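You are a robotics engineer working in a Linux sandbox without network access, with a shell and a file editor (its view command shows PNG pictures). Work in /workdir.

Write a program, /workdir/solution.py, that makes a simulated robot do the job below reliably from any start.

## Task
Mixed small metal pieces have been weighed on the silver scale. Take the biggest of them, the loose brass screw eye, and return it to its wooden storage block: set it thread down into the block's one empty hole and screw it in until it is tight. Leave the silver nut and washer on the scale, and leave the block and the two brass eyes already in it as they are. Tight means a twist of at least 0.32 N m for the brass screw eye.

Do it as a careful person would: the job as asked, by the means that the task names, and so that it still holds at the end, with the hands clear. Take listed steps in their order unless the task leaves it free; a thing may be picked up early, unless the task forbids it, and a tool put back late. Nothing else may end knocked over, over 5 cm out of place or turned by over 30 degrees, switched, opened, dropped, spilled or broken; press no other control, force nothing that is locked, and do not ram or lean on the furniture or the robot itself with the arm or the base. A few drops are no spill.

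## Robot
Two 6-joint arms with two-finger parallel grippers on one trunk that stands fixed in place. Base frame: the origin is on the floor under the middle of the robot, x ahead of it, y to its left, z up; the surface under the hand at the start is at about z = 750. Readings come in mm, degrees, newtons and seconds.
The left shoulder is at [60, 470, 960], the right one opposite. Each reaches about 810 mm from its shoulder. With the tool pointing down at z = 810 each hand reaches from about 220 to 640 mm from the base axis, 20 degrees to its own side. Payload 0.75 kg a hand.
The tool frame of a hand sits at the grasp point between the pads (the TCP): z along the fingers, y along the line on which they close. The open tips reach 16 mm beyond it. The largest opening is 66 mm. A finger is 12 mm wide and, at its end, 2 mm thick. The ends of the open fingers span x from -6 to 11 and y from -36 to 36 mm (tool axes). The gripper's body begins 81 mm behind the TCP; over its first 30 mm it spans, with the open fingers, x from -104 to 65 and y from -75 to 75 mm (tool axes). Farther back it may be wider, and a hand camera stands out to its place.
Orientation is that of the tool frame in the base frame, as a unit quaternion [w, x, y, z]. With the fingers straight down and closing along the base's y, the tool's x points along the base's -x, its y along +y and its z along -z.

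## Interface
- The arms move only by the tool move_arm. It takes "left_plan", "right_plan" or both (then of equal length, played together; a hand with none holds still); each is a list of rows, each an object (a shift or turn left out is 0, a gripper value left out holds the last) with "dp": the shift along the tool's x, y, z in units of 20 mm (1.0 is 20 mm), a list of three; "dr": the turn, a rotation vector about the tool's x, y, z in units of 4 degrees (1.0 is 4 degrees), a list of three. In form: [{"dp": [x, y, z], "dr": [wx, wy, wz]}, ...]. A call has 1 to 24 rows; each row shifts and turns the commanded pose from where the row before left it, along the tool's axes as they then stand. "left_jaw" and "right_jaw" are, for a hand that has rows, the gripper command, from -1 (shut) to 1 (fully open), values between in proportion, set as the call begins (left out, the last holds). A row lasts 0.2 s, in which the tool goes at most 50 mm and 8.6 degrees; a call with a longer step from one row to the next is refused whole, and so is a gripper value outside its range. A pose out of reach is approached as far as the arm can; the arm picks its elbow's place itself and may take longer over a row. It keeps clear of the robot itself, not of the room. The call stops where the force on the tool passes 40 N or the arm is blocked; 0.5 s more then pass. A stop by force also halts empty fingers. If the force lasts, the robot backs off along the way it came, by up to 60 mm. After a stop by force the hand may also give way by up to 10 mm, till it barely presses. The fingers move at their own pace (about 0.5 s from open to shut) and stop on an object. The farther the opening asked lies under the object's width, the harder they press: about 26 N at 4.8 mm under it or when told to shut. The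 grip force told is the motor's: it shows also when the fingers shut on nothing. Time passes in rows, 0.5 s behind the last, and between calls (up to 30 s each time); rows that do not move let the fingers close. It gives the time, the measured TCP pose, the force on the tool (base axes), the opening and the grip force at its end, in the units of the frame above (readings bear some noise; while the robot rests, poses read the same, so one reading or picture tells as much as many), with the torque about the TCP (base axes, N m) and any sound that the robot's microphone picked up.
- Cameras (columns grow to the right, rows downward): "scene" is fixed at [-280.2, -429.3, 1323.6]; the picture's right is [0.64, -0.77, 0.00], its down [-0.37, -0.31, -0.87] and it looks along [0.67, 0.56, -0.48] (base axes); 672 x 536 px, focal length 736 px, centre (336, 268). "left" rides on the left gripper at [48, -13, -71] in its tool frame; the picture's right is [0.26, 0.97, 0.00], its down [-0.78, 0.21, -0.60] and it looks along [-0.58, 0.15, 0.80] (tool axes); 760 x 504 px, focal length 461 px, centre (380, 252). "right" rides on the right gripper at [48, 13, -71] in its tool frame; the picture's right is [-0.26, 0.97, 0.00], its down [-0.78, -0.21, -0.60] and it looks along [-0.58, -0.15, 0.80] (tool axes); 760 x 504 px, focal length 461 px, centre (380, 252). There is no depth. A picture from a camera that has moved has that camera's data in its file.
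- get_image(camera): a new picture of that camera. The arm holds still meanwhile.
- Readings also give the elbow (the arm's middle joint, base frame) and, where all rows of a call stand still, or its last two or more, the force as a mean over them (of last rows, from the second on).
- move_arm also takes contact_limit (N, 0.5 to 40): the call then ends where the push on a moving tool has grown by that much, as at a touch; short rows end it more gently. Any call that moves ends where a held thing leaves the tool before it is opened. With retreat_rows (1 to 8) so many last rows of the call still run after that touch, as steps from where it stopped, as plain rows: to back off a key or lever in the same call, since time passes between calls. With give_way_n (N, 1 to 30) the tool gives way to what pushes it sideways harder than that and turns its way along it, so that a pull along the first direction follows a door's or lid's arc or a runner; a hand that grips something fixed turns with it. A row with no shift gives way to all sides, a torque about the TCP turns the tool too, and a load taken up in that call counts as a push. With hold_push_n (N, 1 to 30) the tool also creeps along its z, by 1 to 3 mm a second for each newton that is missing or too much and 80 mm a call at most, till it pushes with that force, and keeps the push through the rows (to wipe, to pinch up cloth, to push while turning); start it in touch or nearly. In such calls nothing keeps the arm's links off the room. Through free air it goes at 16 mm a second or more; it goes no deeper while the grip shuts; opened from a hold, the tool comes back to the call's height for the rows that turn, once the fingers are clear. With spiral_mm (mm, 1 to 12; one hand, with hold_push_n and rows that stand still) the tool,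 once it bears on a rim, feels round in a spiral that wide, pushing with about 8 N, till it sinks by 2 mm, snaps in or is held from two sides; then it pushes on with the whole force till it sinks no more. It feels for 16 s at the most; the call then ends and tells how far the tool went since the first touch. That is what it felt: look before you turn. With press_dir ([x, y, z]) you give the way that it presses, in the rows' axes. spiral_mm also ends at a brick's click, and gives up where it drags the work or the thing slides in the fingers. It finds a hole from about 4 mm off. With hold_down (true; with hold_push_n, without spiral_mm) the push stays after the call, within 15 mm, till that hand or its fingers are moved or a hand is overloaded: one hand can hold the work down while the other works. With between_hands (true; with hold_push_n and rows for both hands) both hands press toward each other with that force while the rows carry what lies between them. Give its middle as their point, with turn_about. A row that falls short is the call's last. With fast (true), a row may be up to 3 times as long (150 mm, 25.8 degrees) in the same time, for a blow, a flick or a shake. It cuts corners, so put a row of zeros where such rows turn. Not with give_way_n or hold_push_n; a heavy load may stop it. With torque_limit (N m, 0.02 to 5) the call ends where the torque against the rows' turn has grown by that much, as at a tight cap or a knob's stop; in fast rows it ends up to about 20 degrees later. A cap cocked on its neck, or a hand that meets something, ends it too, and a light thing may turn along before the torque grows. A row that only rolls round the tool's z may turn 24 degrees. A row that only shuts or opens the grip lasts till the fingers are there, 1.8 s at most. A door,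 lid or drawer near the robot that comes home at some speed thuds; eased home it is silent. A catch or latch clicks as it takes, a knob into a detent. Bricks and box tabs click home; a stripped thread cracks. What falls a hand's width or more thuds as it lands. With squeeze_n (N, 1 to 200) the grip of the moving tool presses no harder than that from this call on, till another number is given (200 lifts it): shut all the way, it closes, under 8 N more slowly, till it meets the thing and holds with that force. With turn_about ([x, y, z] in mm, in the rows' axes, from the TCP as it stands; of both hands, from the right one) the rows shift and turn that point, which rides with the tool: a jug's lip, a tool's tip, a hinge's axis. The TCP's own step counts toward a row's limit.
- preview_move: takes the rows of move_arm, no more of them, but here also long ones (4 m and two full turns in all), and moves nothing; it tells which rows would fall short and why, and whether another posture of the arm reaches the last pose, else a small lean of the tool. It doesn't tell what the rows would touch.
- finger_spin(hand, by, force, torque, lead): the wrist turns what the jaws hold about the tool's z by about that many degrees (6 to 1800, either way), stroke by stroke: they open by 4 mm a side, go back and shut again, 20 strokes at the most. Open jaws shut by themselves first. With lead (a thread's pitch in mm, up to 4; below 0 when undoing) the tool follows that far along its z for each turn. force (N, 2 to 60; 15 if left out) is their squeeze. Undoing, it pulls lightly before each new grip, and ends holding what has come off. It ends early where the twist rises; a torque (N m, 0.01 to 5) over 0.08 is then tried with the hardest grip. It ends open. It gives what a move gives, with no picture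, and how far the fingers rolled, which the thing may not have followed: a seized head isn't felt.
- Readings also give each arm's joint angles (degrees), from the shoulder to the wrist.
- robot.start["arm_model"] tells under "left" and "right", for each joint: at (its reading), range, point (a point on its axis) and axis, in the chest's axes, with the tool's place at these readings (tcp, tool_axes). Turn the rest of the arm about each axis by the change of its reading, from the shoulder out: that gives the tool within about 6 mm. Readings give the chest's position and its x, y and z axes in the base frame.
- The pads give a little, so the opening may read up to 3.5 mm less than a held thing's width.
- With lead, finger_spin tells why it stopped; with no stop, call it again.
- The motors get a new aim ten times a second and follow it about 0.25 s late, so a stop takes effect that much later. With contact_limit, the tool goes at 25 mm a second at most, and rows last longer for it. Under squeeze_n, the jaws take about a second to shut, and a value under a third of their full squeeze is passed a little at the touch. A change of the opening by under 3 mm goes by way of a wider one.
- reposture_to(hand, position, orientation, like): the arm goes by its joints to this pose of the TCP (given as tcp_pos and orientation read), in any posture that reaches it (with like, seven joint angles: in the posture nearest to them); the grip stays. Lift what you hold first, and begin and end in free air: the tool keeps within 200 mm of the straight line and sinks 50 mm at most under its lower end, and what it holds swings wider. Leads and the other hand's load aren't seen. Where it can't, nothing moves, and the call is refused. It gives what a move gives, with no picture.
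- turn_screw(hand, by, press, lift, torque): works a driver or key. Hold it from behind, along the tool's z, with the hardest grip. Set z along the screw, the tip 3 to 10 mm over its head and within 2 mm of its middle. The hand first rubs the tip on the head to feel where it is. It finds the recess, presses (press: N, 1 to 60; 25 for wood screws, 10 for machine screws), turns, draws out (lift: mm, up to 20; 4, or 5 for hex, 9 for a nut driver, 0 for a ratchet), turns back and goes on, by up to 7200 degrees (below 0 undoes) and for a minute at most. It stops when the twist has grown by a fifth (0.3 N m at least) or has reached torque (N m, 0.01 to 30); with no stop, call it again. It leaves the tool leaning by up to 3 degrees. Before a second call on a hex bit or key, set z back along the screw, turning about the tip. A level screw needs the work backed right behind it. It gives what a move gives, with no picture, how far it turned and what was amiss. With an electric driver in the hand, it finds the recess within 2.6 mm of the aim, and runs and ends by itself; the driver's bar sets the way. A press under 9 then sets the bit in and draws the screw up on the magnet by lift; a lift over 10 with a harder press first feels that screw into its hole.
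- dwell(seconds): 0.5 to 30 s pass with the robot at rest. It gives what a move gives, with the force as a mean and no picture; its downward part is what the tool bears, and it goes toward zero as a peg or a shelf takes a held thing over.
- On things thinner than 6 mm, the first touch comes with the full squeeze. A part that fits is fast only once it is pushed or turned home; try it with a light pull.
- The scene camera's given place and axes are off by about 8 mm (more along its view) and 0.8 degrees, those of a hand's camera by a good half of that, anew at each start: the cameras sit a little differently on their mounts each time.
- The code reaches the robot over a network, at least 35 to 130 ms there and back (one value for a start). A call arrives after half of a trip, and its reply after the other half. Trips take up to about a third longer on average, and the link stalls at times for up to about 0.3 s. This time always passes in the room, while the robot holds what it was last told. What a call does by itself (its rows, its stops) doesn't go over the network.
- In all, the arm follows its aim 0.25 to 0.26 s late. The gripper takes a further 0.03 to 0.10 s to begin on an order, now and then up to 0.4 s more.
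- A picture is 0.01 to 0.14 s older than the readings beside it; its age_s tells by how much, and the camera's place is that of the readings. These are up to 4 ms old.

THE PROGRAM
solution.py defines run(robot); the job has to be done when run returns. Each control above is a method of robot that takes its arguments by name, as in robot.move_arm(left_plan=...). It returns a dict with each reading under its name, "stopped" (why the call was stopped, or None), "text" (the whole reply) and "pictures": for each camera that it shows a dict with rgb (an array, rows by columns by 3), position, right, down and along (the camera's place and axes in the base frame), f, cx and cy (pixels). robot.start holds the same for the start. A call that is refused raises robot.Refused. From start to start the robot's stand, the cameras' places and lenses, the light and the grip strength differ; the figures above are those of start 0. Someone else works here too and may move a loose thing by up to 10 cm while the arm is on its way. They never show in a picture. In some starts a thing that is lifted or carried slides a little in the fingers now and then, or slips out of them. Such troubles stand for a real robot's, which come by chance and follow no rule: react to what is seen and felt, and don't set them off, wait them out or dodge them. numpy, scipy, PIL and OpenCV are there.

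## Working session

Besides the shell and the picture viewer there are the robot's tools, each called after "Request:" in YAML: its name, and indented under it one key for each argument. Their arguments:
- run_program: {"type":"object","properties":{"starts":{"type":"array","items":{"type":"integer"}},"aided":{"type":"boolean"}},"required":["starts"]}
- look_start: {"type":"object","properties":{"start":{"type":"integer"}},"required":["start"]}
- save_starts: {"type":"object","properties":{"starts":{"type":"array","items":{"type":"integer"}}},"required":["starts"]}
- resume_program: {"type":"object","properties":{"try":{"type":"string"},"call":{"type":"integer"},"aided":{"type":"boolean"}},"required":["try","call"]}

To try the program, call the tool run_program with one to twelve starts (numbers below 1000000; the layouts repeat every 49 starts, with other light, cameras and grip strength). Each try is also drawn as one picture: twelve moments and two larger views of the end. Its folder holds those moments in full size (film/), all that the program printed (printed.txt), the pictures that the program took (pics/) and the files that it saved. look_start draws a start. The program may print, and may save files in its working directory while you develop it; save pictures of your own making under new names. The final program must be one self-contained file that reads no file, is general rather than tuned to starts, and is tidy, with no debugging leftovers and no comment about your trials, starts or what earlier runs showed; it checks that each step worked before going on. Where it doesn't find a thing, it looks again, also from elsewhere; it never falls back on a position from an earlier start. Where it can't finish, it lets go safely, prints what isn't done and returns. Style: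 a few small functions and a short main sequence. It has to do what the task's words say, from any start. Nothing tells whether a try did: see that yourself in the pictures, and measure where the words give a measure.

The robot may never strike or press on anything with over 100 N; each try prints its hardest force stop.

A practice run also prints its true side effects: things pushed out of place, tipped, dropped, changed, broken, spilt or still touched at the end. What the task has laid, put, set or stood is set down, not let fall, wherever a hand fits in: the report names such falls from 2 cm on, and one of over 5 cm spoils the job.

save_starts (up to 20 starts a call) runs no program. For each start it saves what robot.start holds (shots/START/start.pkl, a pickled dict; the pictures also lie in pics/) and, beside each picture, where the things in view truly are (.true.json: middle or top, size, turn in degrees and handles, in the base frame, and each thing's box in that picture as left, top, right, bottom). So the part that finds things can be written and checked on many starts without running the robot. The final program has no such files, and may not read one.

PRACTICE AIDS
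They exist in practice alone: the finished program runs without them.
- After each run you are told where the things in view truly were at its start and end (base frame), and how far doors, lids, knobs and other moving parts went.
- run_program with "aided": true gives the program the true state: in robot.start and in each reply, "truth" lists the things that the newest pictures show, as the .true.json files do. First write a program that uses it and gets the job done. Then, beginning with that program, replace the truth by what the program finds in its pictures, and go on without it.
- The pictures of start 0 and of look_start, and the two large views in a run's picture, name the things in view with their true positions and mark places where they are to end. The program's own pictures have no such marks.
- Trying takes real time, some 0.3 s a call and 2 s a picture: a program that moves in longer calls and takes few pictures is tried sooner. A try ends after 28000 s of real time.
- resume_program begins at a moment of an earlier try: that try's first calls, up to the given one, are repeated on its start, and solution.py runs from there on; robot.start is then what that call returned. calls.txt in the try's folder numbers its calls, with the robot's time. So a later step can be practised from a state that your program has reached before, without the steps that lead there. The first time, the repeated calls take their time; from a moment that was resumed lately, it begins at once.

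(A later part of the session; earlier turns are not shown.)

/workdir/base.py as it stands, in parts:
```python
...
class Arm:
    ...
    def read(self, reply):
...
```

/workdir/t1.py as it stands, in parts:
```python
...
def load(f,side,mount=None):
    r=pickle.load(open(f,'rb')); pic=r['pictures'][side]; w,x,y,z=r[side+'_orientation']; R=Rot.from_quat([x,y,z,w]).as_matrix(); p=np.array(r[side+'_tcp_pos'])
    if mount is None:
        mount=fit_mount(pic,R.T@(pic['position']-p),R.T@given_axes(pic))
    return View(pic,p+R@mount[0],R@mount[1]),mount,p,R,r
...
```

```bash
cd /workdir && ls && cat base.py && cat vis.py
```

```text
an3.py
an3b.py
base.py
exp1.py
exp2.py
exp3.py
exp4.py
exp5.py
exp6.py
exp7.py
exp8.py
exp9.py
fing.pkl
fing.py
kin.py
last.sh
mont.py
pics
pk.py
pre.py
rect.py
res.py
res2.py
runs
shots
solution.py
start0
t1.py
tab.py
v
vis.py
import numpy as np, pickle, time, cv2
from scipy.spatial.transform import Rotation as Rot
from scipy.optimize import least_squares
np.set_printoptions(linewidth=200, suppress=True, precision=2)

DOWN = np.diag([-1.0, 1.0, -1.0])
JOINTS = [0, 1, 3, 4, 5, 6]
PLAY = np.radians([0.12, 1.02, 0.35, 0.1, 0.1, 0.1])
STILL = {'dp': [0, 0, 0]}

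def unit(v):
    v = np.asarray(v, float)
    return v / np.linalg.norm(v)

def rot(axis, deg):
    return Rot.from_rotvec(unit(axis) * np.radians(deg)).as_matrix()

def rotvec(R):
    return Rot.from_matrix(R).as_rotvec()

def turn(v):
    return Rot.from_rotvec(v).as_matrix()

def frame(z, x):
    z = unit(z)
    x = unit(np.asarray(x, float) - z * np.dot(x, z))
    return np.column_stack([x, np.cross(z, x), z])

def rows_between(a, b, step=30.0, angle=7.0):
    (p0, R0), (p1, R1) = a, b
    spin = rotvec(R0.T @ R1)
    n = int(max(1, np.ceil(np.linalg.norm(p1 - p0) / step), np.ceil(np.degrees(np.linalg.norm(spin)) / angle)))
    return [{'dp': ((R0 @ turn(spin * i / n)).T @ (p1 - p0) / n / 20).tolist(),
             'dr': (np.degrees(spin) / n / 4).tolist()} for i in range(n)]

class Arm:
    def __init__(self, robot, side):
        self.robot, self.side = robot, side
        m = robot.start['arm_model'][side]
        chest = np.array(robot.start['chest position'])
        self.at = np.radians(m['at'])[JOINTS]
        self.points = np.array(m['point'])[JOINTS] + chest
        self.axes = np.array(m['axis'])[JOINTS]
        self.tcp, self.tool = np.array(m['tcp']) + chest, Rot.from_matrix(np.array(m['tool_axes']).T).as_matrix()
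        self.bias = np.zeros(6)
        self.read(robot.start)
        self.aim = self.p, self.R

    def forward(self, q):
        R, t, pivots, axes = np.eye(3), np.zeros(3), [], []
        for point, axis, angle in zip(self.points, self.axes, q - self.at):
            pivots.append(R @ point + t)
            axes.append(R @ unit(axis))
            Ri = turn(unit(axis) * angle)
            t, R = t + R @ (point - Ri @ point), R @ Ri
        p = R @ self.tcp + t
        return p, R @ self.tool, np.vstack([np.cross(axes, p - np.array(pivots)).T, 200 * np.array(axes).T])

    def inverse(self, p, R, q):
        for _ in range(30):
            p0, R0, J = self.forward(q)
            miss = np.r_[p - p0, 200 * rotvec(R @ R0.T)]
            if np.linalg.norm(miss) < 0.005:
                break
            step = np.linalg.solve(J.T @ J + 4 * np.eye(6), J.T @ miss)
            q = q + step * min(1, 0.3 / np.abs(step).max())
        return q

    def read(self, reply):
        self.reply = reply
        w, x, y, z = reply[self.side + '_orientation']
        self.p, self.R = np.array(reply[self.side + '_tcp_pos'], float), Rot.from_quat([x, y, z, w]).as_matrix()
        self.q = self.inverse(self.p, self.R, np.radians(reply[self.side + '_joint angles'])[JOINTS])
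        self.f = np.array(reply[self.side + '_wrist_force'])
        self.t = np.array(reply[self.side + '_wrist_torque'])
        self.width = reply[self.side + '_gripper_width']
        return reply

    def lost(self):
        self.aim = self.forward(self.q + self.bias)[:2]

    def play(self, rows, jaw=None, **options):
        if jaw is not None:
            options[self.side + '_jaw'] = jaw
        for i in range(0, len(rows), 24):
            self.read(self.robot.move_arm(**{self.side + '_plan': rows[i:i + 24]}, **options))
            if self.reply['stopped']:
                self.lost()
                return False
        return True

    def move(self, p, R=None, jaw=None, step=30.0, angle=7.0, hold=1, **options):
        p, R = np.asarray(p, float), self.R if R is None else R
        q = self.q
        for k in np.linspace(0, 1, 6)[1:]:
            before = q
            q = self.inverse(self.p + (p - self.p) * k, self.R @ turn(rotvec(self.R.T @ R) * k), q)
        way = np.sign(q - before) * (np.abs(q - self.q) > np.radians(0.06))
        lead = self.bias + way * PLAY
        near = np.linalg.norm(p - self.p) < 60
        start = self.forward(self.q + lead)[:2] if near else self.aim
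        rows = rows_between(self.aim, start) if near else []
        self.aim = self.forward(q + lead)[:2]
        if not self.play(rows + rows_between(start, self.aim, step, angle) + [STILL] * hold, jaw, **options):
            return False
        self.bias += np.clip(q - self.q, -0.03, 0.03) * GAIN
        return True

    def go(self, p, R=None, jaw=None, tol=1.0, tries=4, **options):
        R = self.R if R is None else R
        for i in range(tries):
            ok = self.move(p, R, jaw, **options)
            if not ok or np.linalg.norm(self.p - p) < tol and np.linalg.norm(rotvec(self.R @ R.T)) < np.radians(0.6 * tol):
                break
        self.say(f'go {np.asarray(p)} n={i+1} err {self.p - p} {np.degrees(rotvec(self.R @ R.T))}')
        return ok

    def say(self, s=''):
        print(self.side, s, 'p', self.p, 'f', self.f, 't', self.t, 'w', self.width, self.reply['stopped'] or '')

    def snap(self, name=None, cam=None):
        r = self.robot.get_image(camera=cam or self.side)
        if name: pickle.dump({**self.reply, **r}, open(name + '.pkl', 'wb'))
        return r
GAIN=0.55
from scipy.ndimage import map_coordinates, gaussian_filter1d

# Outline of an open finger near its end (tool frame, mm): back edge, end edge, far edge.
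FINGER_EDGES = np.array([[[8.31, 36.43, 16.0], [13.75, 47.01, -10.0]][::-1],
                         [[7.3, 33.36, 17.18], [-2.0, 33.16, 16.86]],
                         [[-2.0, 33.35, 16.0], [-14.99, 36.94, -20.0]]])
WIRE, RING, NECK, TIP = 3.0, 13.0, 33.0, 69.0

def sample(image, uv):
    return map_coordinates(image, [uv[..., 1] - 0.5, uv[..., 0] - 0.5], order=1, mode='constant')

class View:
    def __init__(self, picture, p, R):
        self.rgb, self.f, self.centre = picture['rgb'], picture['f'], np.array([picture['cx'], picture['cy']])
        self.p, self.R = p, R
    def project(self, points):
        c = (np.asarray(points, float) - self.p) @ self.R
        return self.centre + self.f * c[..., :2] / np.maximum(c[..., 2:], 1.0)
    def ray(self, uv):
        return unit(self.R @ np.r_[(np.asarray(uv) - self.centre) / self.f, 1.0])
    def on_plane(self, uv, point, normal=(0, 0, 1)):
        ray = self.ray(uv)
        return self.p + ray * np.dot(np.asarray(point) - self.p, normal) / np.dot(ray, normal)

def given_axes(picture):
    return Rot.from_matrix(np.column_stack([picture[k] for k in ('right', 'down', 'along')])).as_matrix()

def fit_mount(picture, p0, R0):
    """Camera pose in the tool frame, from the outline of the open fingers."""
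    value = picture['rgb'].max(2).astype(np.float32)
    level = np.log(cv2.GaussianBlur(value, (0, 0), 1.5) + 10)
    shifts = np.stack(np.meshgrid(*[np.arange(-70, 71, 2)] * 2), -1).reshape(-1, 1, 2)
    view, found = View(picture, p0, R0), []
    for sign in (-1, 1):
        edges = FINGER_EDGES * [1, sign, 1]
        ends = view.project(edges)
        t = np.linspace(0.15, 0.85, 14)[:, None, None]
        uv = (ends[:, 0] + (ends[:, 1] - ends[:, 0]) * t).reshape(-1, 2)
        normal = np.tile([unit((b - a)[::-1] * [-sign, sign]) for a, b in ends], (14, 1))
        score = np.clip(sample(level, uv + 4 * normal + shifts) - sample(level, uv - 4 * normal + shifts), -1, 0.8).mean(1)
        uv = uv + shifts[score.argmax()]
        s = np.arange(-8, 8.1, 0.25)
        slope = gaussian_filter1d(sample(value, uv[:, None] + normal[:, None] * s[:, None]), 4, axis=1, order=1)
        found.append((np.tile(edges, (14, 1, 1)), uv + normal * s[slope.argmax(1)][:, None]))
    edges, uv = (np.concatenate(a) for a in zip(*found))
    def misses(x):
        a, b = View(picture, p0 + x[:3], turn(np.radians(x[3:])) @ R0).project(edges).transpose(1, 0, 2)
        along = (b - a) / np.linalg.norm(b - a, axis=1)[:, None]
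        return np.r_[(uv - a)[:, 0] * along[:, 1] - (uv - a)[:, 1] * along[:, 0], x[:3] / 6, x[3:] / 0.4]
    fit = least_squares(misses, np.zeros(6), loss='soft_l1', f_scale=0.7)
    return p0 + fit.x[:3], turn(np.radians(fit.x[3:])) @ R0, np.percentile(np.abs(fit.fun[:-6]), 85)

def eye_line():
    """Points and tangents of the eye's wire: x across the ring, y through it, z from its middle to the tip."""
    a = np.radians(np.linspace(55, 305, 26))
    arc = RING * np.column_stack([np.sin(a), 0 * a, np.cos(a)])
    points, tangents = [arc], [np.column_stack([np.cos(a), 0 * a, -np.sin(a)])]
    for end in (arc[0], arc[-1]):
        way = unit([0, 0, RING / np.cos(a[0])] - end)
        points.append(end + np.outer([2.5, 5, 7.5], way)); tangents.append(np.tile(way, (3, 1)))
    z = np.arange(28.0, TIP - 5, 2.0)
    points.append(np.outer(z, [0, 0, 1])); tangents.append(np.tile([0, 0, 1.0], (len(z), 1)))
    return np.vstack(points), np.vstack(tangents)

def brass(rgb):
    c = cv2.GaussianBlur(rgb.astype(np.float32), (0, 0), 0.8)
    s = (c[..., 0] + c[..., 1] - 2 * c[..., 2]) / (c.sum(2) + 40)
    return np.clip((s - 0.1) / 0.22, 0, 1)

def eye_template(deg, upto=TIP):
    t = np.zeros((400, 400), np.float32)
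    a = np.radians(np.linspace(55, 305, 40))
    line = np.vstack([[upto - 4, 0], [22.7, 0], RING * np.column_stack([np.cos(a), np.sin(a)]), [22.7, 0]]) - [(upto - 16) / 2, 0]
    line = line @ rot([0, 0, 1], deg)[:2, :2].T
    cv2.polylines(t, [np.round(line * 4 + 199.5).astype(np.int32)], False, 1.0, 24)
    near = cv2.dilate(t, cv2.getStructuringElement(cv2.MORPH_ELLIPSE, (41, 41))) - t
    t = cv2.resize(t / t.sum() - near / near.sum(), (100, 100), interpolation=cv2.INTER_AREA) * 16
    return t

def search_eye(view, feature, p, R, reach, angles, upto=TIP):
    """Best match of the eye in the plane through p that R's x and z span; returns pose and score."""
    g = np.arange(-reach - 50, reach + 50) + 0.5
    uv = view.project(p + g[None, :, None] * R[:, 2] + g[:, None, None] * R[:, 0]).astype(np.float32) - 0.5
    flat = cv2.remap(feature, uv[..., 0], uv[..., 1], cv2.INTER_LINEAR)
    best = (-1,)
    for deg in angles:
        _, score, _, at = cv2.minMaxLoc(cv2.matchTemplate(flat, eye_template(deg, upto), cv2.TM_CCORR))
        best = max(best, (score, deg, at))
    score, deg, at = best
    Re = R @ rot([0, 1, 0], deg)
    return p + (at[0] - reach) * R[:, 2] + (at[1] - reach) * R[:, 0] - Re[:, 2] * (upto - 16) / 2, Re, score

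def wire_points(view, feature, p, R, span):
    points, tangents = eye_line()
    world = p + points @ R.T
    uv = view.project(world)
    along = view.project(world + 0.1 * tangents @ R.T) - uv
    normal = along[:, ::-1] * [1, -1] / np.linalg.norm(along, axis=1)[:, None]
    scale = view.f / ((world - view.p) @ view.R[:, 2])
    s = np.arange(-span - 5, span + 5.01, 0.1)
    profile = sample(feature, uv[:, None] + (normal * scale[:, None])[:, None] * s[:, None])
    k = np.arange(-5, 5.01, 0.1)
    kernel = np.where(np.abs(k) <= WIRE, 1 / 61, -1 / 40)
    score = np.array([np.correlate(row, kernel) for row in profile])
    offset = s[50:-50][score.argmax(1)]
    return uv + normal * (scale * offset)[:, None], normal, np.clip(score.max(1) - 0.25, 0, 0.5) * 2

def fit_eye(views, p, R, sigma_p=(10, 10, 10), sigma_deg=(4, 10, 4), upto=TIP):
    """Refines the eye's pose; sigmas are along and about the eye's own axes."""
    points = eye_line()[0]
    x = np.zeros(6)
    pose = lambda x: (p + R @ x[:3], R @ turn(np.radians(x[3:])))
    for span in (4, 2.5, 1.5, 1.5):
        seen = [(view, *wire_points(view, feature, *pose(x), span)) for view, feature in views]
        def misses(x):
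            pe, Re = pose(x)
            return np.concatenate([((v.project(pe + points @ Re.T) - uv) * n).sum(1) * w * (points[:, 2] < upto) for v, uv, n, w in seen]
                                  + [x / np.r_[sigma_p, sigma_deg] * 2])
        fit = least_squares(misses, x, loss='soft_l1')
        x = fit.x
    return (*pose(x), np.mean([(w * (np.abs(m) < 2))[points[:, 2] < upto].mean() for (v, uv, n, w), m in zip(seen, fit.fun[:-6].reshape(len(seen), -1))]))

def draw(view, p, R, name):
    im = view.rgb.copy()
    for u in view.project(p + np.vstack([eye_line()[0], [0, 0, TIP]]) @ R.T): cv2.circle(im, tuple(np.round((u - .5) * 16).astype(int).tolist()), 20, (255, 0, 255), -1, cv2.LINE_AA, 4)
    cv2.imwrite(name + '.png', im[..., ::-1])

def look(arm, name=None):
    picture = arm.snap(name)['pictures'][arm.side]
    if not hasattr(arm, 'mount'):
        p, R, miss = fit_mount(picture, arm.R.T @ (picture['position'] - arm.p), arm.R.T @ given_axes(picture))
        print('mount', arm.side, p, miss); arm.mount = p, R
    return View(picture, arm.p + arm.R @ arm.mount[0], arm.R @ arm.mount[1])
```

```bash
cd /workdir && cat pre.py && cat res.py && cat res2.py && cat exp9.py && cat pk.py && cat t1.py && cat last.sh && cat kin.py
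```

```text
def find_hole(view,p,reach):
    g=(np.arange(-reach*3,reach*3)+.5)/3
    uv=view.project(p+g[None,:,None]*[1,0,0]+g[:,None,None]*[0,1,0]).astype('f4')-.5
    flat=np.log(cv2.remap(view.rgb[...,:2].mean(2).astype('f4'),uv[...,0],uv[...,1],cv2.INTER_LINEAR)+10)
    inner=cv2.GaussianBlur(flat,(0,0),2.5)
    k=np.zeros((41,41),'u1'); cv2.circle(k,(20,20),14,1,5)
    sc=cv2.erode(cv2.GaussianBlur(flat,(0,0),1.5),k)-inner
    _,s,_,at=cv2.minMaxLoc(cv2.GaussianBlur(sc,(0,0),1.5))
    return p+[g[at[0]],g[at[1]],0],s
def prefix(robot):
    L, Rr = Arm(robot, 'left'), Arm(robot, 'right')
    Rr.go([310, -90, 950], DOWN @ rot([0,1,0], 25), tries=1); v=look(Rr,'b0')
    hole,s=find_hole(v,np.array([310,-70,795.]),20); print('hole',hole,s)
    L.read(Rr.reply)
    L.go([330, 150, 950], DOWN @ rot([0,1,0], 30), tries=1)
    v=look(L,'b1'); F=brass(v.rgb)
    p,R,s=search_eye(v,F,np.array([330,150,771.]),frame([1,0,0],[0,1,0]),100,range(0,360,8))
    p,R,s=fit_eye([(v,F)],p,R); print(p,R[:,2],s)
    for h,b in ((45,45),(20,20)):
        G=frame([0,0,-1],-R[:,2]); g=p+R[:,2]*34-G[:,0]*2.5+[0,0,14]
        L.go(g+[0,0,h]+G[:,0]*b,G,tol=2)
        v=look(L,f'b2_{h}'); F=brass(v.rgb)
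        p,R,s=search_eye(v,F,p,R,15,range(-8,9,4)); p,R,s=fit_eye([(v,F)],p,R); print(p,R[:,2],R[:,1],s); draw(v,p,R,f'b2_{h}')
    G=frame([0,0,-1],-R[:,2]); g=p+R[:,2]*35-G[:,0]*2.5+[0,0,14]
    L.go(g+[0,0,12],G,jaw=-0.4)
    L.move(g+[0,0,3],G,step=4); L.say(f'near {g}')
    L.play([STILL]*8,hold_push_n=2); L.say('touch'); L.lost()
    L.play([STILL]*3,jaw=-1); L.say('closed')
    L.go(L.p+[0,0,40],G,tol=3)
    a=unit([0,1,-1]); n=unit([0,1,1])
    H=np.array([330,170,850.]); LR=frame(-n,-a)
    L.go(H+a*35-LR[:,0]*2.5+n*14,LR); tr(L.snap('b7'))
    Rr.read(L.reply)
    p,R=H,frame(a,[1,0,0])
    Rr.go(H-a*70+n*20,frame(a,n),tries=1)
    for i,(d,up) in enumerate(((40,15),(25,0))):
        n=R[:,1]*np.sign(R[2,1]); a=R[:,2]
        Rr.go(p-a*d+n*up,frame(a,n),tol=2); v=look(Rr,f'b9_{i}'); F=brass(v.rgb)
        p,R,s=search_eye(v,F,p,R,25,range(-12,13,4),upto=30); print(p,R[:,2],s); p,R,s=fit_eye([(v,F)],p,R,upto=32); print(p,R[:,2],R[:,1],s); draw(v,p,R,f'b9_{i}')
    a=R[:,2]; G=frame(a,-R[:,0]*np.sign(R[0,0]))
    Rr.move(p-a*45)
    Rr.go(p-a*45,G,tries=1)
    Rr.go(p-a*38,G,jaw=-0.2,tol=2)
    Rr.go(p-a*DEPTH,G,step=10)
    Rr.play([STILL]*4,jaw=-1); Rr.say('closed'); L.read(Rr.reply); L.say(); tr(Rr.snap('b12'))
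    L.play([STILL]*2,jaw=0)
    L.go(L.p-L.R[:,2]*40+L.R[:,0]*20,tries=1); tr(L.snap('b13')); Rr.read(L.reply); Rr.say()
    L.go(L.p+[0,60,60],tries=1); Rr.read(L.reply)
    Rr.go([330,60,900],DOWN,tries=1)
    Rr.go(hole+[0,0,69+DEPTH+20],DOWN)
    Rr.go(hole+[0,0,69+DEPTH+5],DOWN); tr(Rr.snap('b16'))
    pickle.dump((robot.start['arm_model'],L.mount,Rr.mount,L.bias,Rr.bias),open('state.pkl','wb'))
    return L,Rr,hole
DEPTH=0
def tr(r): print('TRUE',[(t['centre'],t['yaw'],t['tilt']) for t in r['truth'] if ('brass' in t['name'] and abs(t['centre'][2]-804)+abs(t['centre'][0]-310)+(t['yaw']!=-90)>0) or 'block' in t['name']])
def restore(robot,run):
    model,lm,rm,lb,rb=pickle.load(open(f'/workdir/runs/{run}/state.pkl','rb'))
    robot.start['arm_model']=model
    if 'left_tcp_pos' not in robot.start: robot.start.update(robot.dwell(seconds=.5))
    L,Rr=Arm(robot,'left'),Arm(robot,'right'); L.mount,Rr.mount,L.bias,Rr.bias=lm,rm,lb,rb; L.lost(); Rr.lost()
    return L,Rr
def extra(r):
    print('   ', [l for l in r['text'].split('\n') if not l.startswith(('left','right_','chest','time','right joints'))])
def tr2(r):
    b=[t for t in r['truth'] if 'block' in t['name']]; e=[t for t in r['truth'] if 'brass' in t['name']]
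    e=sorted(e,key=lambda t:-t['centre'][1])[:1]
    return str([(t['centre'],t['yaw'],t['tilt']) for t in b+e]).replace('.0','')
def spin(A,deg,rate,**kw):
    n=int(np.ceil(abs(deg)/rate)); R=rot([0,0,1],deg)
    ok=A.play([{'dr':[0,0,deg/n/4]}]*n,**kw)
    if ok and not kw.get('hold_push_n'): A.aim=A.aim[0],A.aim[1]@R
    else: A.lost()
    return ok
def run(robot):
    L,A,hole=prefix(robot); print('======')
    A.go(A.p+[1,1,-4],DOWN,step=3)
    A.move(A.p+[0,0,-3],DOWN,step=1); A.say('down'); print(tr2(A.snap()))
    A.play([STILL]*8,hold_push_n=3); A.say('push3'); A.lost(); print(tr2(A.snap()))
    P=A.p.copy()
    spin(A,80,10,hold_push_n=4); A.say('turn'); P[2]-=80/360*3.5
    R1=DOWN@rot([0,0,1],80); R0=DOWN@rot([0,0,1],-100)
    for k in range(24):
        A.play([STILL]*2,jaw=0.4); p0=A.p
        A.go(P,R1,tries=2); spin(A,-90,22)
        s=tr2(A.snap(f'd{k}' if k%6==0 else None)); spin(A,-90,22); A.go(P,R0,tries=3)
        A.play([STILL]*3,jaw=-1)
        w=A.width; p1=A.p
        if w<3: return
        P[2]-=1.75
        A.move(P-[0,0,1],R0@rot([0,0,1],3))
        T=[]
        for j in range(3):
            ok=spin(A,59,8,torque_limit=.25); T.append(A.t[2])
            if not ok: break
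        print('###',k,s,f'q6 {np.degrees(A.q[5]):.0f} w {w} {A.width}',p0,p1,A.p,A.f,A.t,T,A.reply['stopped']); 
        if not ok: break
    print('###',tr2(A.snap('e0')))
    for i in range(2):
        if np.degrees(A.q[5])>100:
            R1=A.R; A.play([STILL]*2,jaw=0.4); A.go(P,R1); spin(A,-180,22); A.go(P); A.play([STILL]*3,jaw=-1)
        for j in range(12):
            spin(A,4,2,hold_push_n=12); print(f'### q6 {np.degrees(A.q[5]):.1f} w {A.width}',A.p,A.f,A.t,A.reply['stopped'],tr2(A.snap()) if j%2 else ''); 
            if 'sound' in A.reply['text'] or 'hear' in A.reply['text']: extra(A.reply)
            if A.width<3: return
    A.play([STILL]*2,jaw=0.4); A.lost(); A.move(A.p+[0,0,50])
import sys,pickle,cv2,numpy as np,os
d=sys.argv[1]; cols=int(sys.argv[2]); sc=float(os.environ.get('SC',1)); ims=[]
for n in sys.argv[3:]:
    if os.path.exists(f'{d}/{n}.png'): im=cv2.imread(f'{d}/{n}.png')
    else: im=list(pickle.load(open(f'{d}/{n}.pkl','rb'))['pictures'].values())[0]['rgb'][...,::-1]
    c=np.zeros((536,760,3),'u1'); c[:im.shape[0],:im.shape[1]]=im[:536,:760]; cv2.putText(c,n,(5,25),0,.8,(0,255,0),2); ims.append(c[:506])
while len(ims)%cols: ims.append(ims[0]*0)
W=np.vstack([np.hstack(ims[i:i+cols]) for i in range(0,len(ims),cols)])
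cv2.imwrite('v/m.png',cv2.resize(W,None,fx=sc,fy=sc,interpolation=cv2.INTER_AREA))
exec(open('base.py').read()); exec(open('vis.py').read())
def load(f,side,mount=None):
    r=pickle.load(open(f,'rb')); pic=r['pictures'][side]; w,x,y,z=r[side+'_orientation']; R=Rot.from_quat([x,y,z,w]).as_matrix(); p=np.array(r[side+'_tcp_pos'])
    if mount is None:
        mount=fit_mount(pic,R.T@(pic['position']-p),R.T@given_axes(pic))
    return View(pic,p+R@mount[0],R@mount[1]),mount,p,R,r
if __name__=='__main__':
  for nm in ['a1','a2','a3']:
    t=time.time(); v,m,*_=load(f'runs/006_start0/{nm}.pkl','left'); print(m[0],m[2],time.time()-t)
    F=brass(v.rgb); p,R,s=search_eye(v,F,np.array([330,180,771.]),frame([1,0,0],[0,1,0]),100,range(0,360,8)); print(p,R[:,2],s,time.time()-t)
    p,R,s=fit_eye([(v,F)],p,R); print(p,p+R[:,2]*26.5,R[:,2],R[:,1],s,time.time()-t); draw(v,p,R,'v/'+nm)
  for nm in ['a4','a5','a6']:
    v,m,*_=load(f'runs/006_start0/{nm}.pkl','right'); print(m[0],m[2])
ls -d runs/* | tail -1
import numpy as np, pickle
from scipy.spatial.transform import Rotation as Rot
from scipy.optimize import least_squares
from base import DOWN, rot
D=pickle.load(open('shots/0/start.pkl','rb'))
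M=D['arm_model']
def fk(side,q,pts=False):
    m=M[side]; R=np.eye(3); t=np.zeros(3); P=[]
    for i in range(7):
        a=np.array(m['axis'][i]); p=np.array(m['point'][i])
        P.append(R@p+t+[0,0,960])
        if np.linalg.norm(a)<.5: continue
        Ri=rot(a,q[i]-m['at'][i]); t=t+R@(p-Ri@p); R=R@Ri
    out=R@np.array(m['tcp'])+t+[0,0,960], R@np.array(m['tool_axes']).T
    return (*out,P) if pts else out
def ik(side,p,R,q0=None):
    m=M[side]; rg=np.array(m['range']); idx=[0,1,3,4,5,6]
    q0=np.array(m['at'] if q0 is None else q0,float)
    def f(x):
        q=np.zeros(7); q[idx]=x; pp,RR=fk(side,q)
        return np.r_[pp-p,200*Rot.from_matrix(RR@R.T).as_rotvec()]
    s=least_squares(f,np.clip(q0[idx],rg[idx,0]+.01,rg[idx,1]-.01),bounds=(rg[idx,0],rg[idx,1]))
    q=np.zeros(7); q[idx]=s.x
    return q,np.linalg.norm(s.fun)
def path(side,poses,q0=None,n=8):
    q=np.array(M[side]['at'] if q0 is None else q0,float)
    for p,R in poses:
        p0,R0=fk(side,q); rv=Rot.from_matrix(R0.T@R).as_rotvec(); worst=0
        for i in range(1,n+1):
            q,e=ik(side,p0+(np.array(p)-p0)*i/n,R0@Rot.from_rotvec(rv*i/n).as_matrix(),q); worst=max(worst,e)
        print(side,np.round(p),q.round(0),round(e,1),round(worst,1))
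    return q
def frame(z,x):
    z=np.array(z,float); z/=np.linalg.norm(z); x=np.array(x,float); x-=z*(x@z); x/=np.linalg.norm(x)
    return np.c_[x,np.cross(z,x),z]
```

```bash
cd /workdir && ls runs && ls runs/$(ls runs | tail -1) && ls shots | head -3 && ls shots/0 shots/0/pics && grep '###' runs/$(ls runs | tail -1)/printed.txt | tail -32 | cut -c1-260
```

```text
002_start1
005_start0
006_start0
007_start0
008_start0
008_start2
009_start0
010_start0
011_start0
012_start0
013_start0
014_start0
015_start0
016_start0
b0.pkl
b1.pkl
b12.pkl
b13.pkl
b16.pkl
b2_20.pkl
b2_20.png
b2_45.pkl
b2_45.png
b7.pkl
b9_0.pkl
b9_0.png
b9_1.pkl
b9_1.png
calls.txt
d0.pkl
d12.pkl
d18.pkl
d6.pkl
e0.pkl
film
film.png
pics
printed.txt
solution.py
state.pkl
0
1
10
shots/0:
pics
start.pkl

shots/0/pics:
000_left.json
000_left.png
000_left.true.json
000_right.json
000_right.png
000_right.true.json
000_scene.json
000_scene.png
000_scene.true.json
### 0 [([309, -129, 772], -90, 0), ([309, -69, 837], -171, 0)] q6 138 w 5.3 5.3 [310.2 -70.7 860.2] [309.8 -70.9 859.3] [309.8 -72.1 857. ] [-2.4 -1.8  9.5] [ 0.09 -0.25  0.07] [np.float64(0.05), np.float64(0.07), np.float64(0.07)] None
### 1 [([308, -129, 772], -90, 0), ([308, -69, 836], 8, 0)] q6 137 w 4.9 4.9 [309.5 -72.2 857.1] [310.1 -72.2 857.5] [309.4 -70.8 855.7] [-1.3 -1.8  7.8] [-0.32 -0.01  0.08] [np.float64(0.12), np.float64(0.11), np.float64(0.08)] None
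### 2 [([308, -130, 772], -90, 0), ([308, -70, 834], -171, 0)] q6 138 w 5.5 5.5 [309.2 -70.8 855.6] [309.9 -71.1 856.5] [310.2 -72.3 854.4] [ 4.9  6.5 14.7] [-0.42  0.23  0.04] [np.float64(0.01), np.float64(0.0), np.float64(0.04)] None
### 3 [([308, -129, 772], -90, 0), ([308, -69, 832], 8, 0)] q6 138 w 5.1 5.1 [309.9 -72.6 854.5] [309.8 -70.8 854.5] [310.2 -72.6 852.5] [-3.4 -2.3 13.2] [ 0.1  -0.29  0.08] [np.float64(0.06), np.float64(0.01), np.float64(0.08)] None
### 4 [([308, -129, 772], -90, 0), ([309, -69, 831], -172, 0)] q6 138 w 5.2 5.3 [309.8 -72.7 852.6] [309.8 -72.7 852. ] [310.1 -70.3 851.3] [-3.2 -5.8  2.5] [-0.32  0.07  0.03] [np.float64(0.11), np.float64(0.09), np.float64(0.03)] None
### 5 [([309, -129, 772], -90, 0), ([309, -69, 829], 9, 0)] q6 138 w 5.0 5.0 [310.1 -70.1 851.3] [309.8 -72.  851.6] [310.1 -71.7 849.9] [ 0.  -0.6  6.7] [-0.19  0.08  0.02] [np.float64(0.0), np.float64(0.01), np.float64(0.02)] None
### 6 [([308, -129, 772], -90, 0), ([309, -69, 827], -172, 0)] q6 137 w 5.3 5.4 [309.8 -71.8 849.9] [310.  -71.3 850.5] [310.1 -72.  848.5] [-5.2 -9.   4. ] [ 0.26 -0.31  0.03] [np.float64(-0.01), np.float64(-0.02), np.float64(0.03)] None
### 7 [([308, -129, 772], -90, 0), ([309, -69, 825], 8, 0)] q6 137 w 5.0 5.0 [309.8 -72.1 848.6] [309.1 -73.  845.8] [309.7 -70.1 844.4] [-6.1 -8.6  1. ] [ 0.02 -0.32  0.12] [np.float64(-0.01), np.float64(-0.02), np.float64(0.12)] None
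### 8 [([308, -129, 772], -90, 0), ([309, -69, 824], -171, 0)] q6 138 w 5.2 5.2 [309.5 -70.1 844.3] [309.9 -70.9 846.5] [310.4 -72.  844.5] [1.6 0.7 6.6] [-0.07  0.16 -0.01] [np.float64(-0.01), np.float64(0.02), np.float64(-0.01)] None
### 9 [([308, -129, 772], -90, 0), ([309, -69, 822], 8, 0)] q6 137 w 5.3 5.3 [310.5 -71.7 844.5] [310.  -72.  844.4] [309.1 -71.3 842.3] [-4.9 -8.2  3.4] [ 0.18 -0.13  0.02] [np.float64(-0.04), np.float64(-0.02), np.float64(0.02)] None
### 10 [([308, -129, 772], -90, 0), ([308, -69, 820], -172, 0)] q6 138 w 5.6 5.6 [309.  -71.4 842.5] [309.7 -71.8 842.3] [310.  -71.1 840.5] [-1.  -3.5  5.6] [-0.18  0.17 -0.01] [np.float64(-0.01), np.float64(-0.01), np.float64(-0.01)] None
### 11 [([308, -129, 772], -90, 0), ([309, -69, 819], 8, 0)] q6 137 w 5.4 5.4 [309.8 -71.4 840.5] [309.7 -71.4 840.6] [309.8 -71.3 838.7] [0.  0.  8.9] [-0.35  0.18 -0.01] [np.float64(0.04), np.float64(-0.03), np.float64(-0.01)] None
### 12 [([308, -129, 772], -90, 0), ([308, -69, 817], -172, 0)] q6 137 w 5.3 5.3 [309.5 -71.4 838.8] [308.7 -73.7 836. ] [310.2 -71.3 835.5] [-5.3 -7.1  1.3] [-0.19 -0.07  0.09] [np.float64(0.1), np.float64(0.11), np.float64(0.09)] None
### 13 [([309, -131, 772], -90, 0), ([309, -71, 815], 9, 0)] q6 137 w 5.2 5.2 [310.1 -71.3 835.2] [309.3 -72.  837. ] [310.7 -72.3 835.1] [-5.5 -8.   5.5] [-0.09 -0.18  0.12] [np.float64(-0.02), np.float64(0.02), np.float64(0.12)] None
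### 14 [([308, -129, 772], -91, 0), ([309, -69, 814], -172, 0)] q6 138 w 5.2 5.2 [310.5 -72.4 835.1] [311.6 -70.5 837.3] [311.6 -71.6 834.8] [3.3 3.3 8.8] [-0.28  0.23  0.01] [np.float64(-0.01), np.float64(-0.03), np.float64(0.01)] None
### 15 [([309, -129, 772], -91, 0), ([310, -69, 812], 8, 0)] q6 137 w 5.1 5.1 [311.8 -71.2 834.7] [310.  -72.  834.1] [309.8 -70.4 832. ] [-3.4 -0.7  7.1] [-0.34  0.04  0.03] [np.float64(0.01), np.float64(0.12), np.float64(0.03)] None
### 16 [([308, -129, 772], -91, 0), ([309, -69, 810], -171, 0)] q6 137 w 5.4 5.4 [309.6 -70.4 832. ] [310.2 -71.6 831.5] [310.4 -70.8 829.8] [-5.4 -8.5  3.7] [ 0.14 -0.07 -0.03] [np.float64(-0.05), np.float64(0.0), np.float64(-0.03)] None
### 17 [([308, -129, 772], -91, 0), ([309, -69, 808], 8, 0)] q6 137 w 5.3 5.3 [310.1 -70.9 829.8] [309.8 -71.5 830.7] [309.9 -71.  828.9] [ 3.7  5.8 11. ] [-0.38  0.25  0.  ] [np.float64(-0.06), np.float64(-0.01), np.float64(0.0)] None
### 18 [([308, -129, 772], -91, 0), ([308, -69, 807], -172, 0)] q6 137 w 5.2 5.6 [309.6 -71.1 829. ] [309.6 -72.3 826.1] [307.8 -71.5 826. ] [ 4.5  7.5 -4. ] [-0.14 -0.01  0.1 ] [np.float64(0.11), np.float64(-0.04), np.float64(0.1)] None
### 19 [([307, -130, 772], -90, 0), ([306, -70, 805], 9, 0)] q6 119 w 5.2 9.1 [307.8 -71.2 825.9] [308.5 -72.8 825.4] [314.8 -73.  824.3] [6.7 8.6 3.2] [-0.38  0.65  0.32] [np.float64(0.04), np.float64(0.2), np.float64(0.32)] stopped in row 7 (right hand): the
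### [([271, -113, 773], -137, 0), ([315, -72, 804], -134, 0)]
### q6 -57.7 w 8.8 [314.2 -71.7 824.2] [3.7 1.4 7.2] [-0.57  0.03  0.6 ] None 
### q6 -53.5 w 9.3 [314.3 -70.5 823.4] [-0.2 -4.5 13.6] [-0.61  0.48  0.48] None [([272, -115, 772], -139, 0), ([317, -76, 804], -135, 0)]
### q6 -49.6 w 8.3 [314.1 -68.7 820.7] [ 1.5 -1.6 12.1] [-0.74  0.43  0.64] None 
### q6 -45.6 w 9.1 [314.5 -67.  819.5] [ 4.   2.4 15.6] [-0.72  0.43  0.55] None [([272, -117, 772], -140, 0), ([318, -78, 804], -136, 0)]
### q6 -41.2 w 9.6 [315.1 -66.4 818.8] [ 1.  -1.1 12.8] [-0.63  0.62  0.48] None 
### q6 -37.3 w 9.5 [316.  -65.4 817.4] [ 4.9  3.9 12.9] [-0.59  0.67  0.43] None [([272, -117, 772], -140, 0), ([318, -79, 804], -136, 0)]
### q6 -32.3 w 0.0 [319.3 -68.8 811.8] [6.7 9.8 4.7] [-0.44  0.21 -0.02] stopped in row 2 (right hand): the held thing left the tool; the commanded pose is now the measured one 
```

View /workdir/start0/pics/000_scene.png

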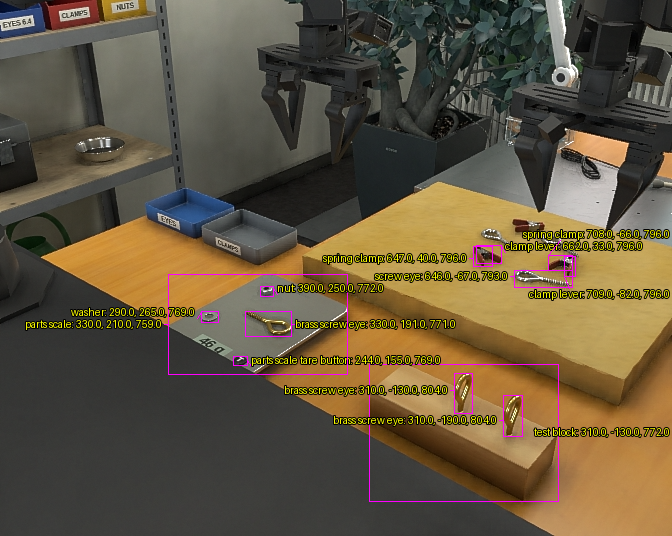

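View /workdir/runs/016_start0/film.png

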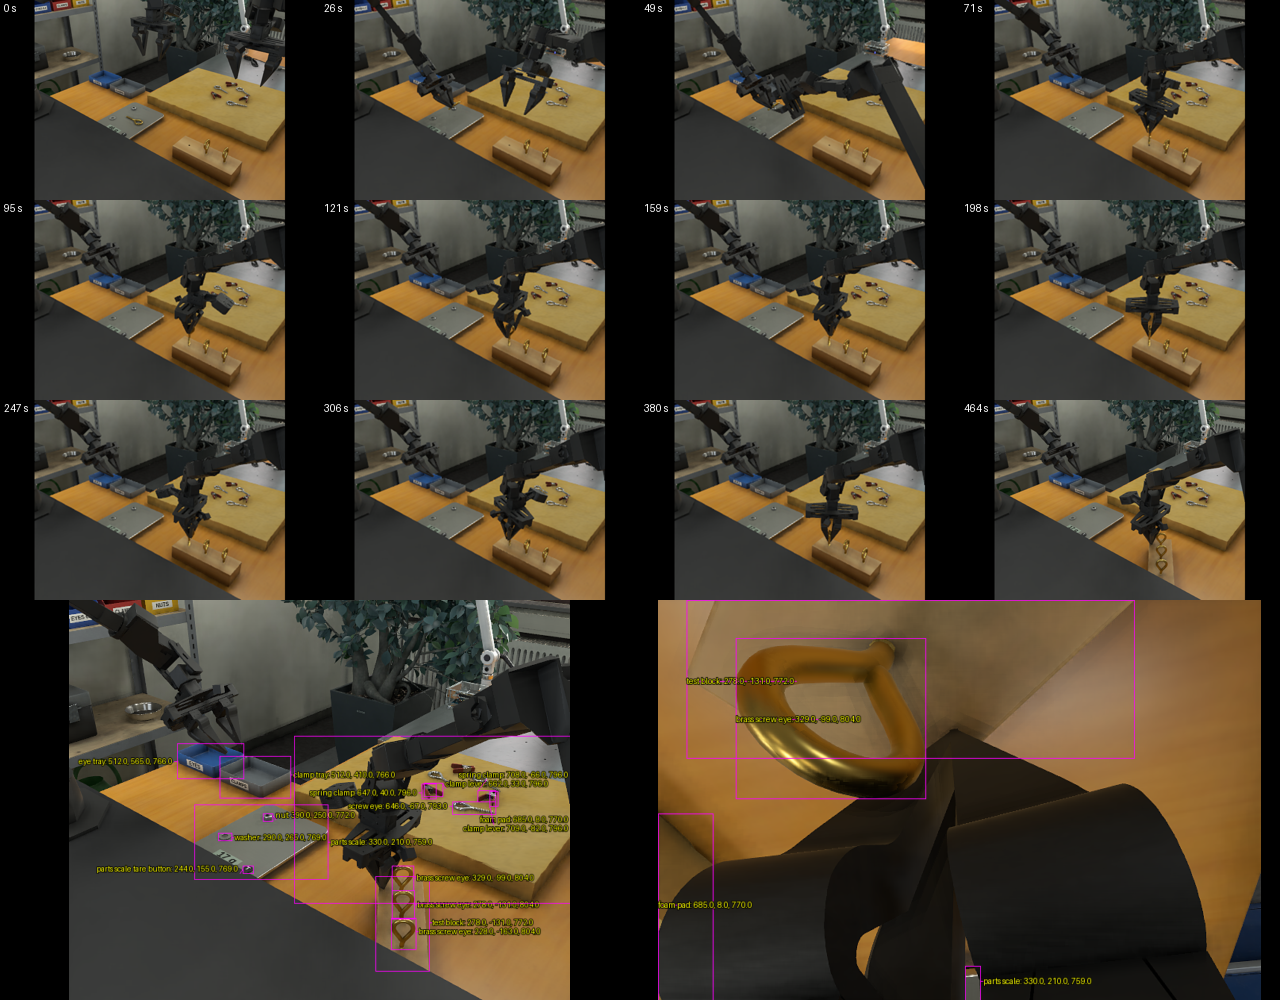

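```bash
cd /workdir && SC=.7 python3 pk.py runs/016_start0 3 b0 b1 b16 d0 d18 e0; python3 - <<'E'
import pickle,json
D=pickle.load(open('shots/0/start.pkl','rb'))
print(D.keys()); print(D['arm_model']['right'])
print(open('shots/0/pics/000_scene.true.json').read()[:2500])
E
```

```text
dict_keys(['stopped', 'text', 'time', 'left_tcp_pos', 'left_orientation', 'left_wrist_force', 'left_wrist_torque', 'left_gripper_width', 'left_grasp_force', 'left_joint angles', 'left_elbow', 'right_tcp_pos', 'right_orientation', 'right_wrist_force', 'right_wrist_torque', 'right_gripper_width', 'right_grasp_force', 'right_joint angles', 'right_elbow', 'chest position', 'chest axes', 'pictures', 'arm_model'])
{'at': [41.03, 9.04, 0.0, 80.91, -0.02, 90.67, 40.88], 'range': [[-175.0, 175.0], [-104.0, 70.0], [0.0, 0.0], [2.0, 178.0], [-175.0, 175.0], [-105.0, 126.0], [-175.0, 175.0]], 'point': [[60.0, -470.0, -48.1], [60.0, -470.0, 0.0], [60.0, -470.0, 0.0], [139.9, -400.5, 286.9], [290.8, -269.2, 287.1], [366.2, -203.5, 287.2], [365.4, -204.3, 182.5]], 'axis': [[0.0, 0.0, 1.0], [-0.6564, 0.7544, 0.0], [0.0, 0.0, 0.0], [-0.6564, 0.7544, 0.0], [0.7544, 0.6564, 0.0009], [-0.6564, 0.7544, -0.0003], [-0.0079, -0.0072, -0.9999]], 'slides': [False, False, False, False, False, False, False], 'tcp': [364.7, -205.0, 87.5], 'tool_axes': [[-1.0, -0.0018, 0.0071], [-0.0018, 1.0, -0.0072], [-0.0071, -0.0072, -0.9999]]}
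{"time_s": 0.0, "things": [{"name": "test block", "centre": [310.0, -130.0, 772.0], "size": [200.0, 70.0, 45.0], "yaw": -90.0, "tilt": 0, "foot_top_z": [750.0, 795.0], "box": [369, 364, 558, 501]}, {"name": "brass screw eye", "centre": [310.0, -190.0, 804.0], "size": [9.0, 36.0, 85.0], "yaw": -90.0, "tilt": 0, "foot_top_z": [762.0, 846.0], "box": [503, 395, 522, 436]}, {"name": "brass screw eye", "centre": [310.0, -130.0, 804.0], "size": [9.0, 36.0, 85.0], "yaw": -90.0, "tilt": 0, "foot_top_z": [762.0, 846.0], "box": [454, 373, 472, 413]}, {"name": "brass screw eye", "centre": [330.0, 191.0, 771.0], "size": [9.0, 36.0, 85.0], "yaw": -95.0, "tilt": 90, "foot_top_z": [767.0, 776.0], "box": [245, 311, 291, 336]}, {"name": "parts scale tare button", "centre": [244.0, 155.0, 769.0], "handles": [[244.0, 155.0, 771.0]], "moves": "slides", "axis": [0.0, 0.0, -1.0], "now": -0.0, "shut_open": [0.0, 2.0], "box": [233, 356, 247, 365]}, {"name": "parts scale", "centre": [330.0, 210.0, 759.0], "size": [170.0, 220.0, 18.0], "yaw": -90.0, "tilt": 0, "foot_top_z": [750.0, 768.0], "box": [168, 274, 347, 374]}, {"name": "nut", "centre": [390.0, 250.0, 772.0], "size": [19.0, 16.0, 8.0], "yaw": -90.0, "tilt": 0, "foot_top_z": [768.0, 776.0], "box": [260, 286, 273, 296]}, {"name": "washer", "centre": [290.0, 265.0, 769.0], "size": [24.0, 24.0, 3.0], "yaw": -90.0, "tilt": 0, "foot_top_z": [768.0, 771.0], "box": [201, 311, 218, 322]}, {"name": "spring clamp", "centre": [647.0, 40.0, 796.0], "size": [51.0, 17.0, 12.0], "yaw": 60.0, "tilt": 0, "foot_top_z": [790.0, 802.0], "box": [473, 246, 492, 266]}, {"name": "screw eye", "centre": [646.0, -67.0, 793.0], "size": [85.0, 36.0, 9.0], "yaw": -75.0, "tilt": 0, "foot_top_z": [789.0, 798.0], "box": [514, 270, 572, 287]}, {"name": "clamp lever", "centre":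 [662.0, 33.0, 796.0], "handles": [[659.0, 13.0, 796.0]], "moves": "turns", "axis": [0.0, 0.0, -1.0], "pivot": [657.0, 39.0, 796.0], "now": -0.0, "shut_open": [0.0, 27.0], "box": [476, 245, 501, 263]}, {"name": "clamp lever", "centre": [709.0, -82.0, 796.0], "handles": [[690.0, -90.0, 796.0]], "moves": "turns", "axis": [0.0, 0.0, -1.0], "pivot": [712.0, -74.0, 796.0], "now": -0.0, "shut_open": [0.0, 27.0], "box": [564, 256, 575, 276]}, {"name": "spring clamp", "centre": [708.0, -66.0, 796.0], "size": [51.0, 17.0, 12.0], "yaw": 1.0, "tilt": 0, "foot_top_z": [790.0, 802.0], "box": [548, 255, 572, 270]}]}
```

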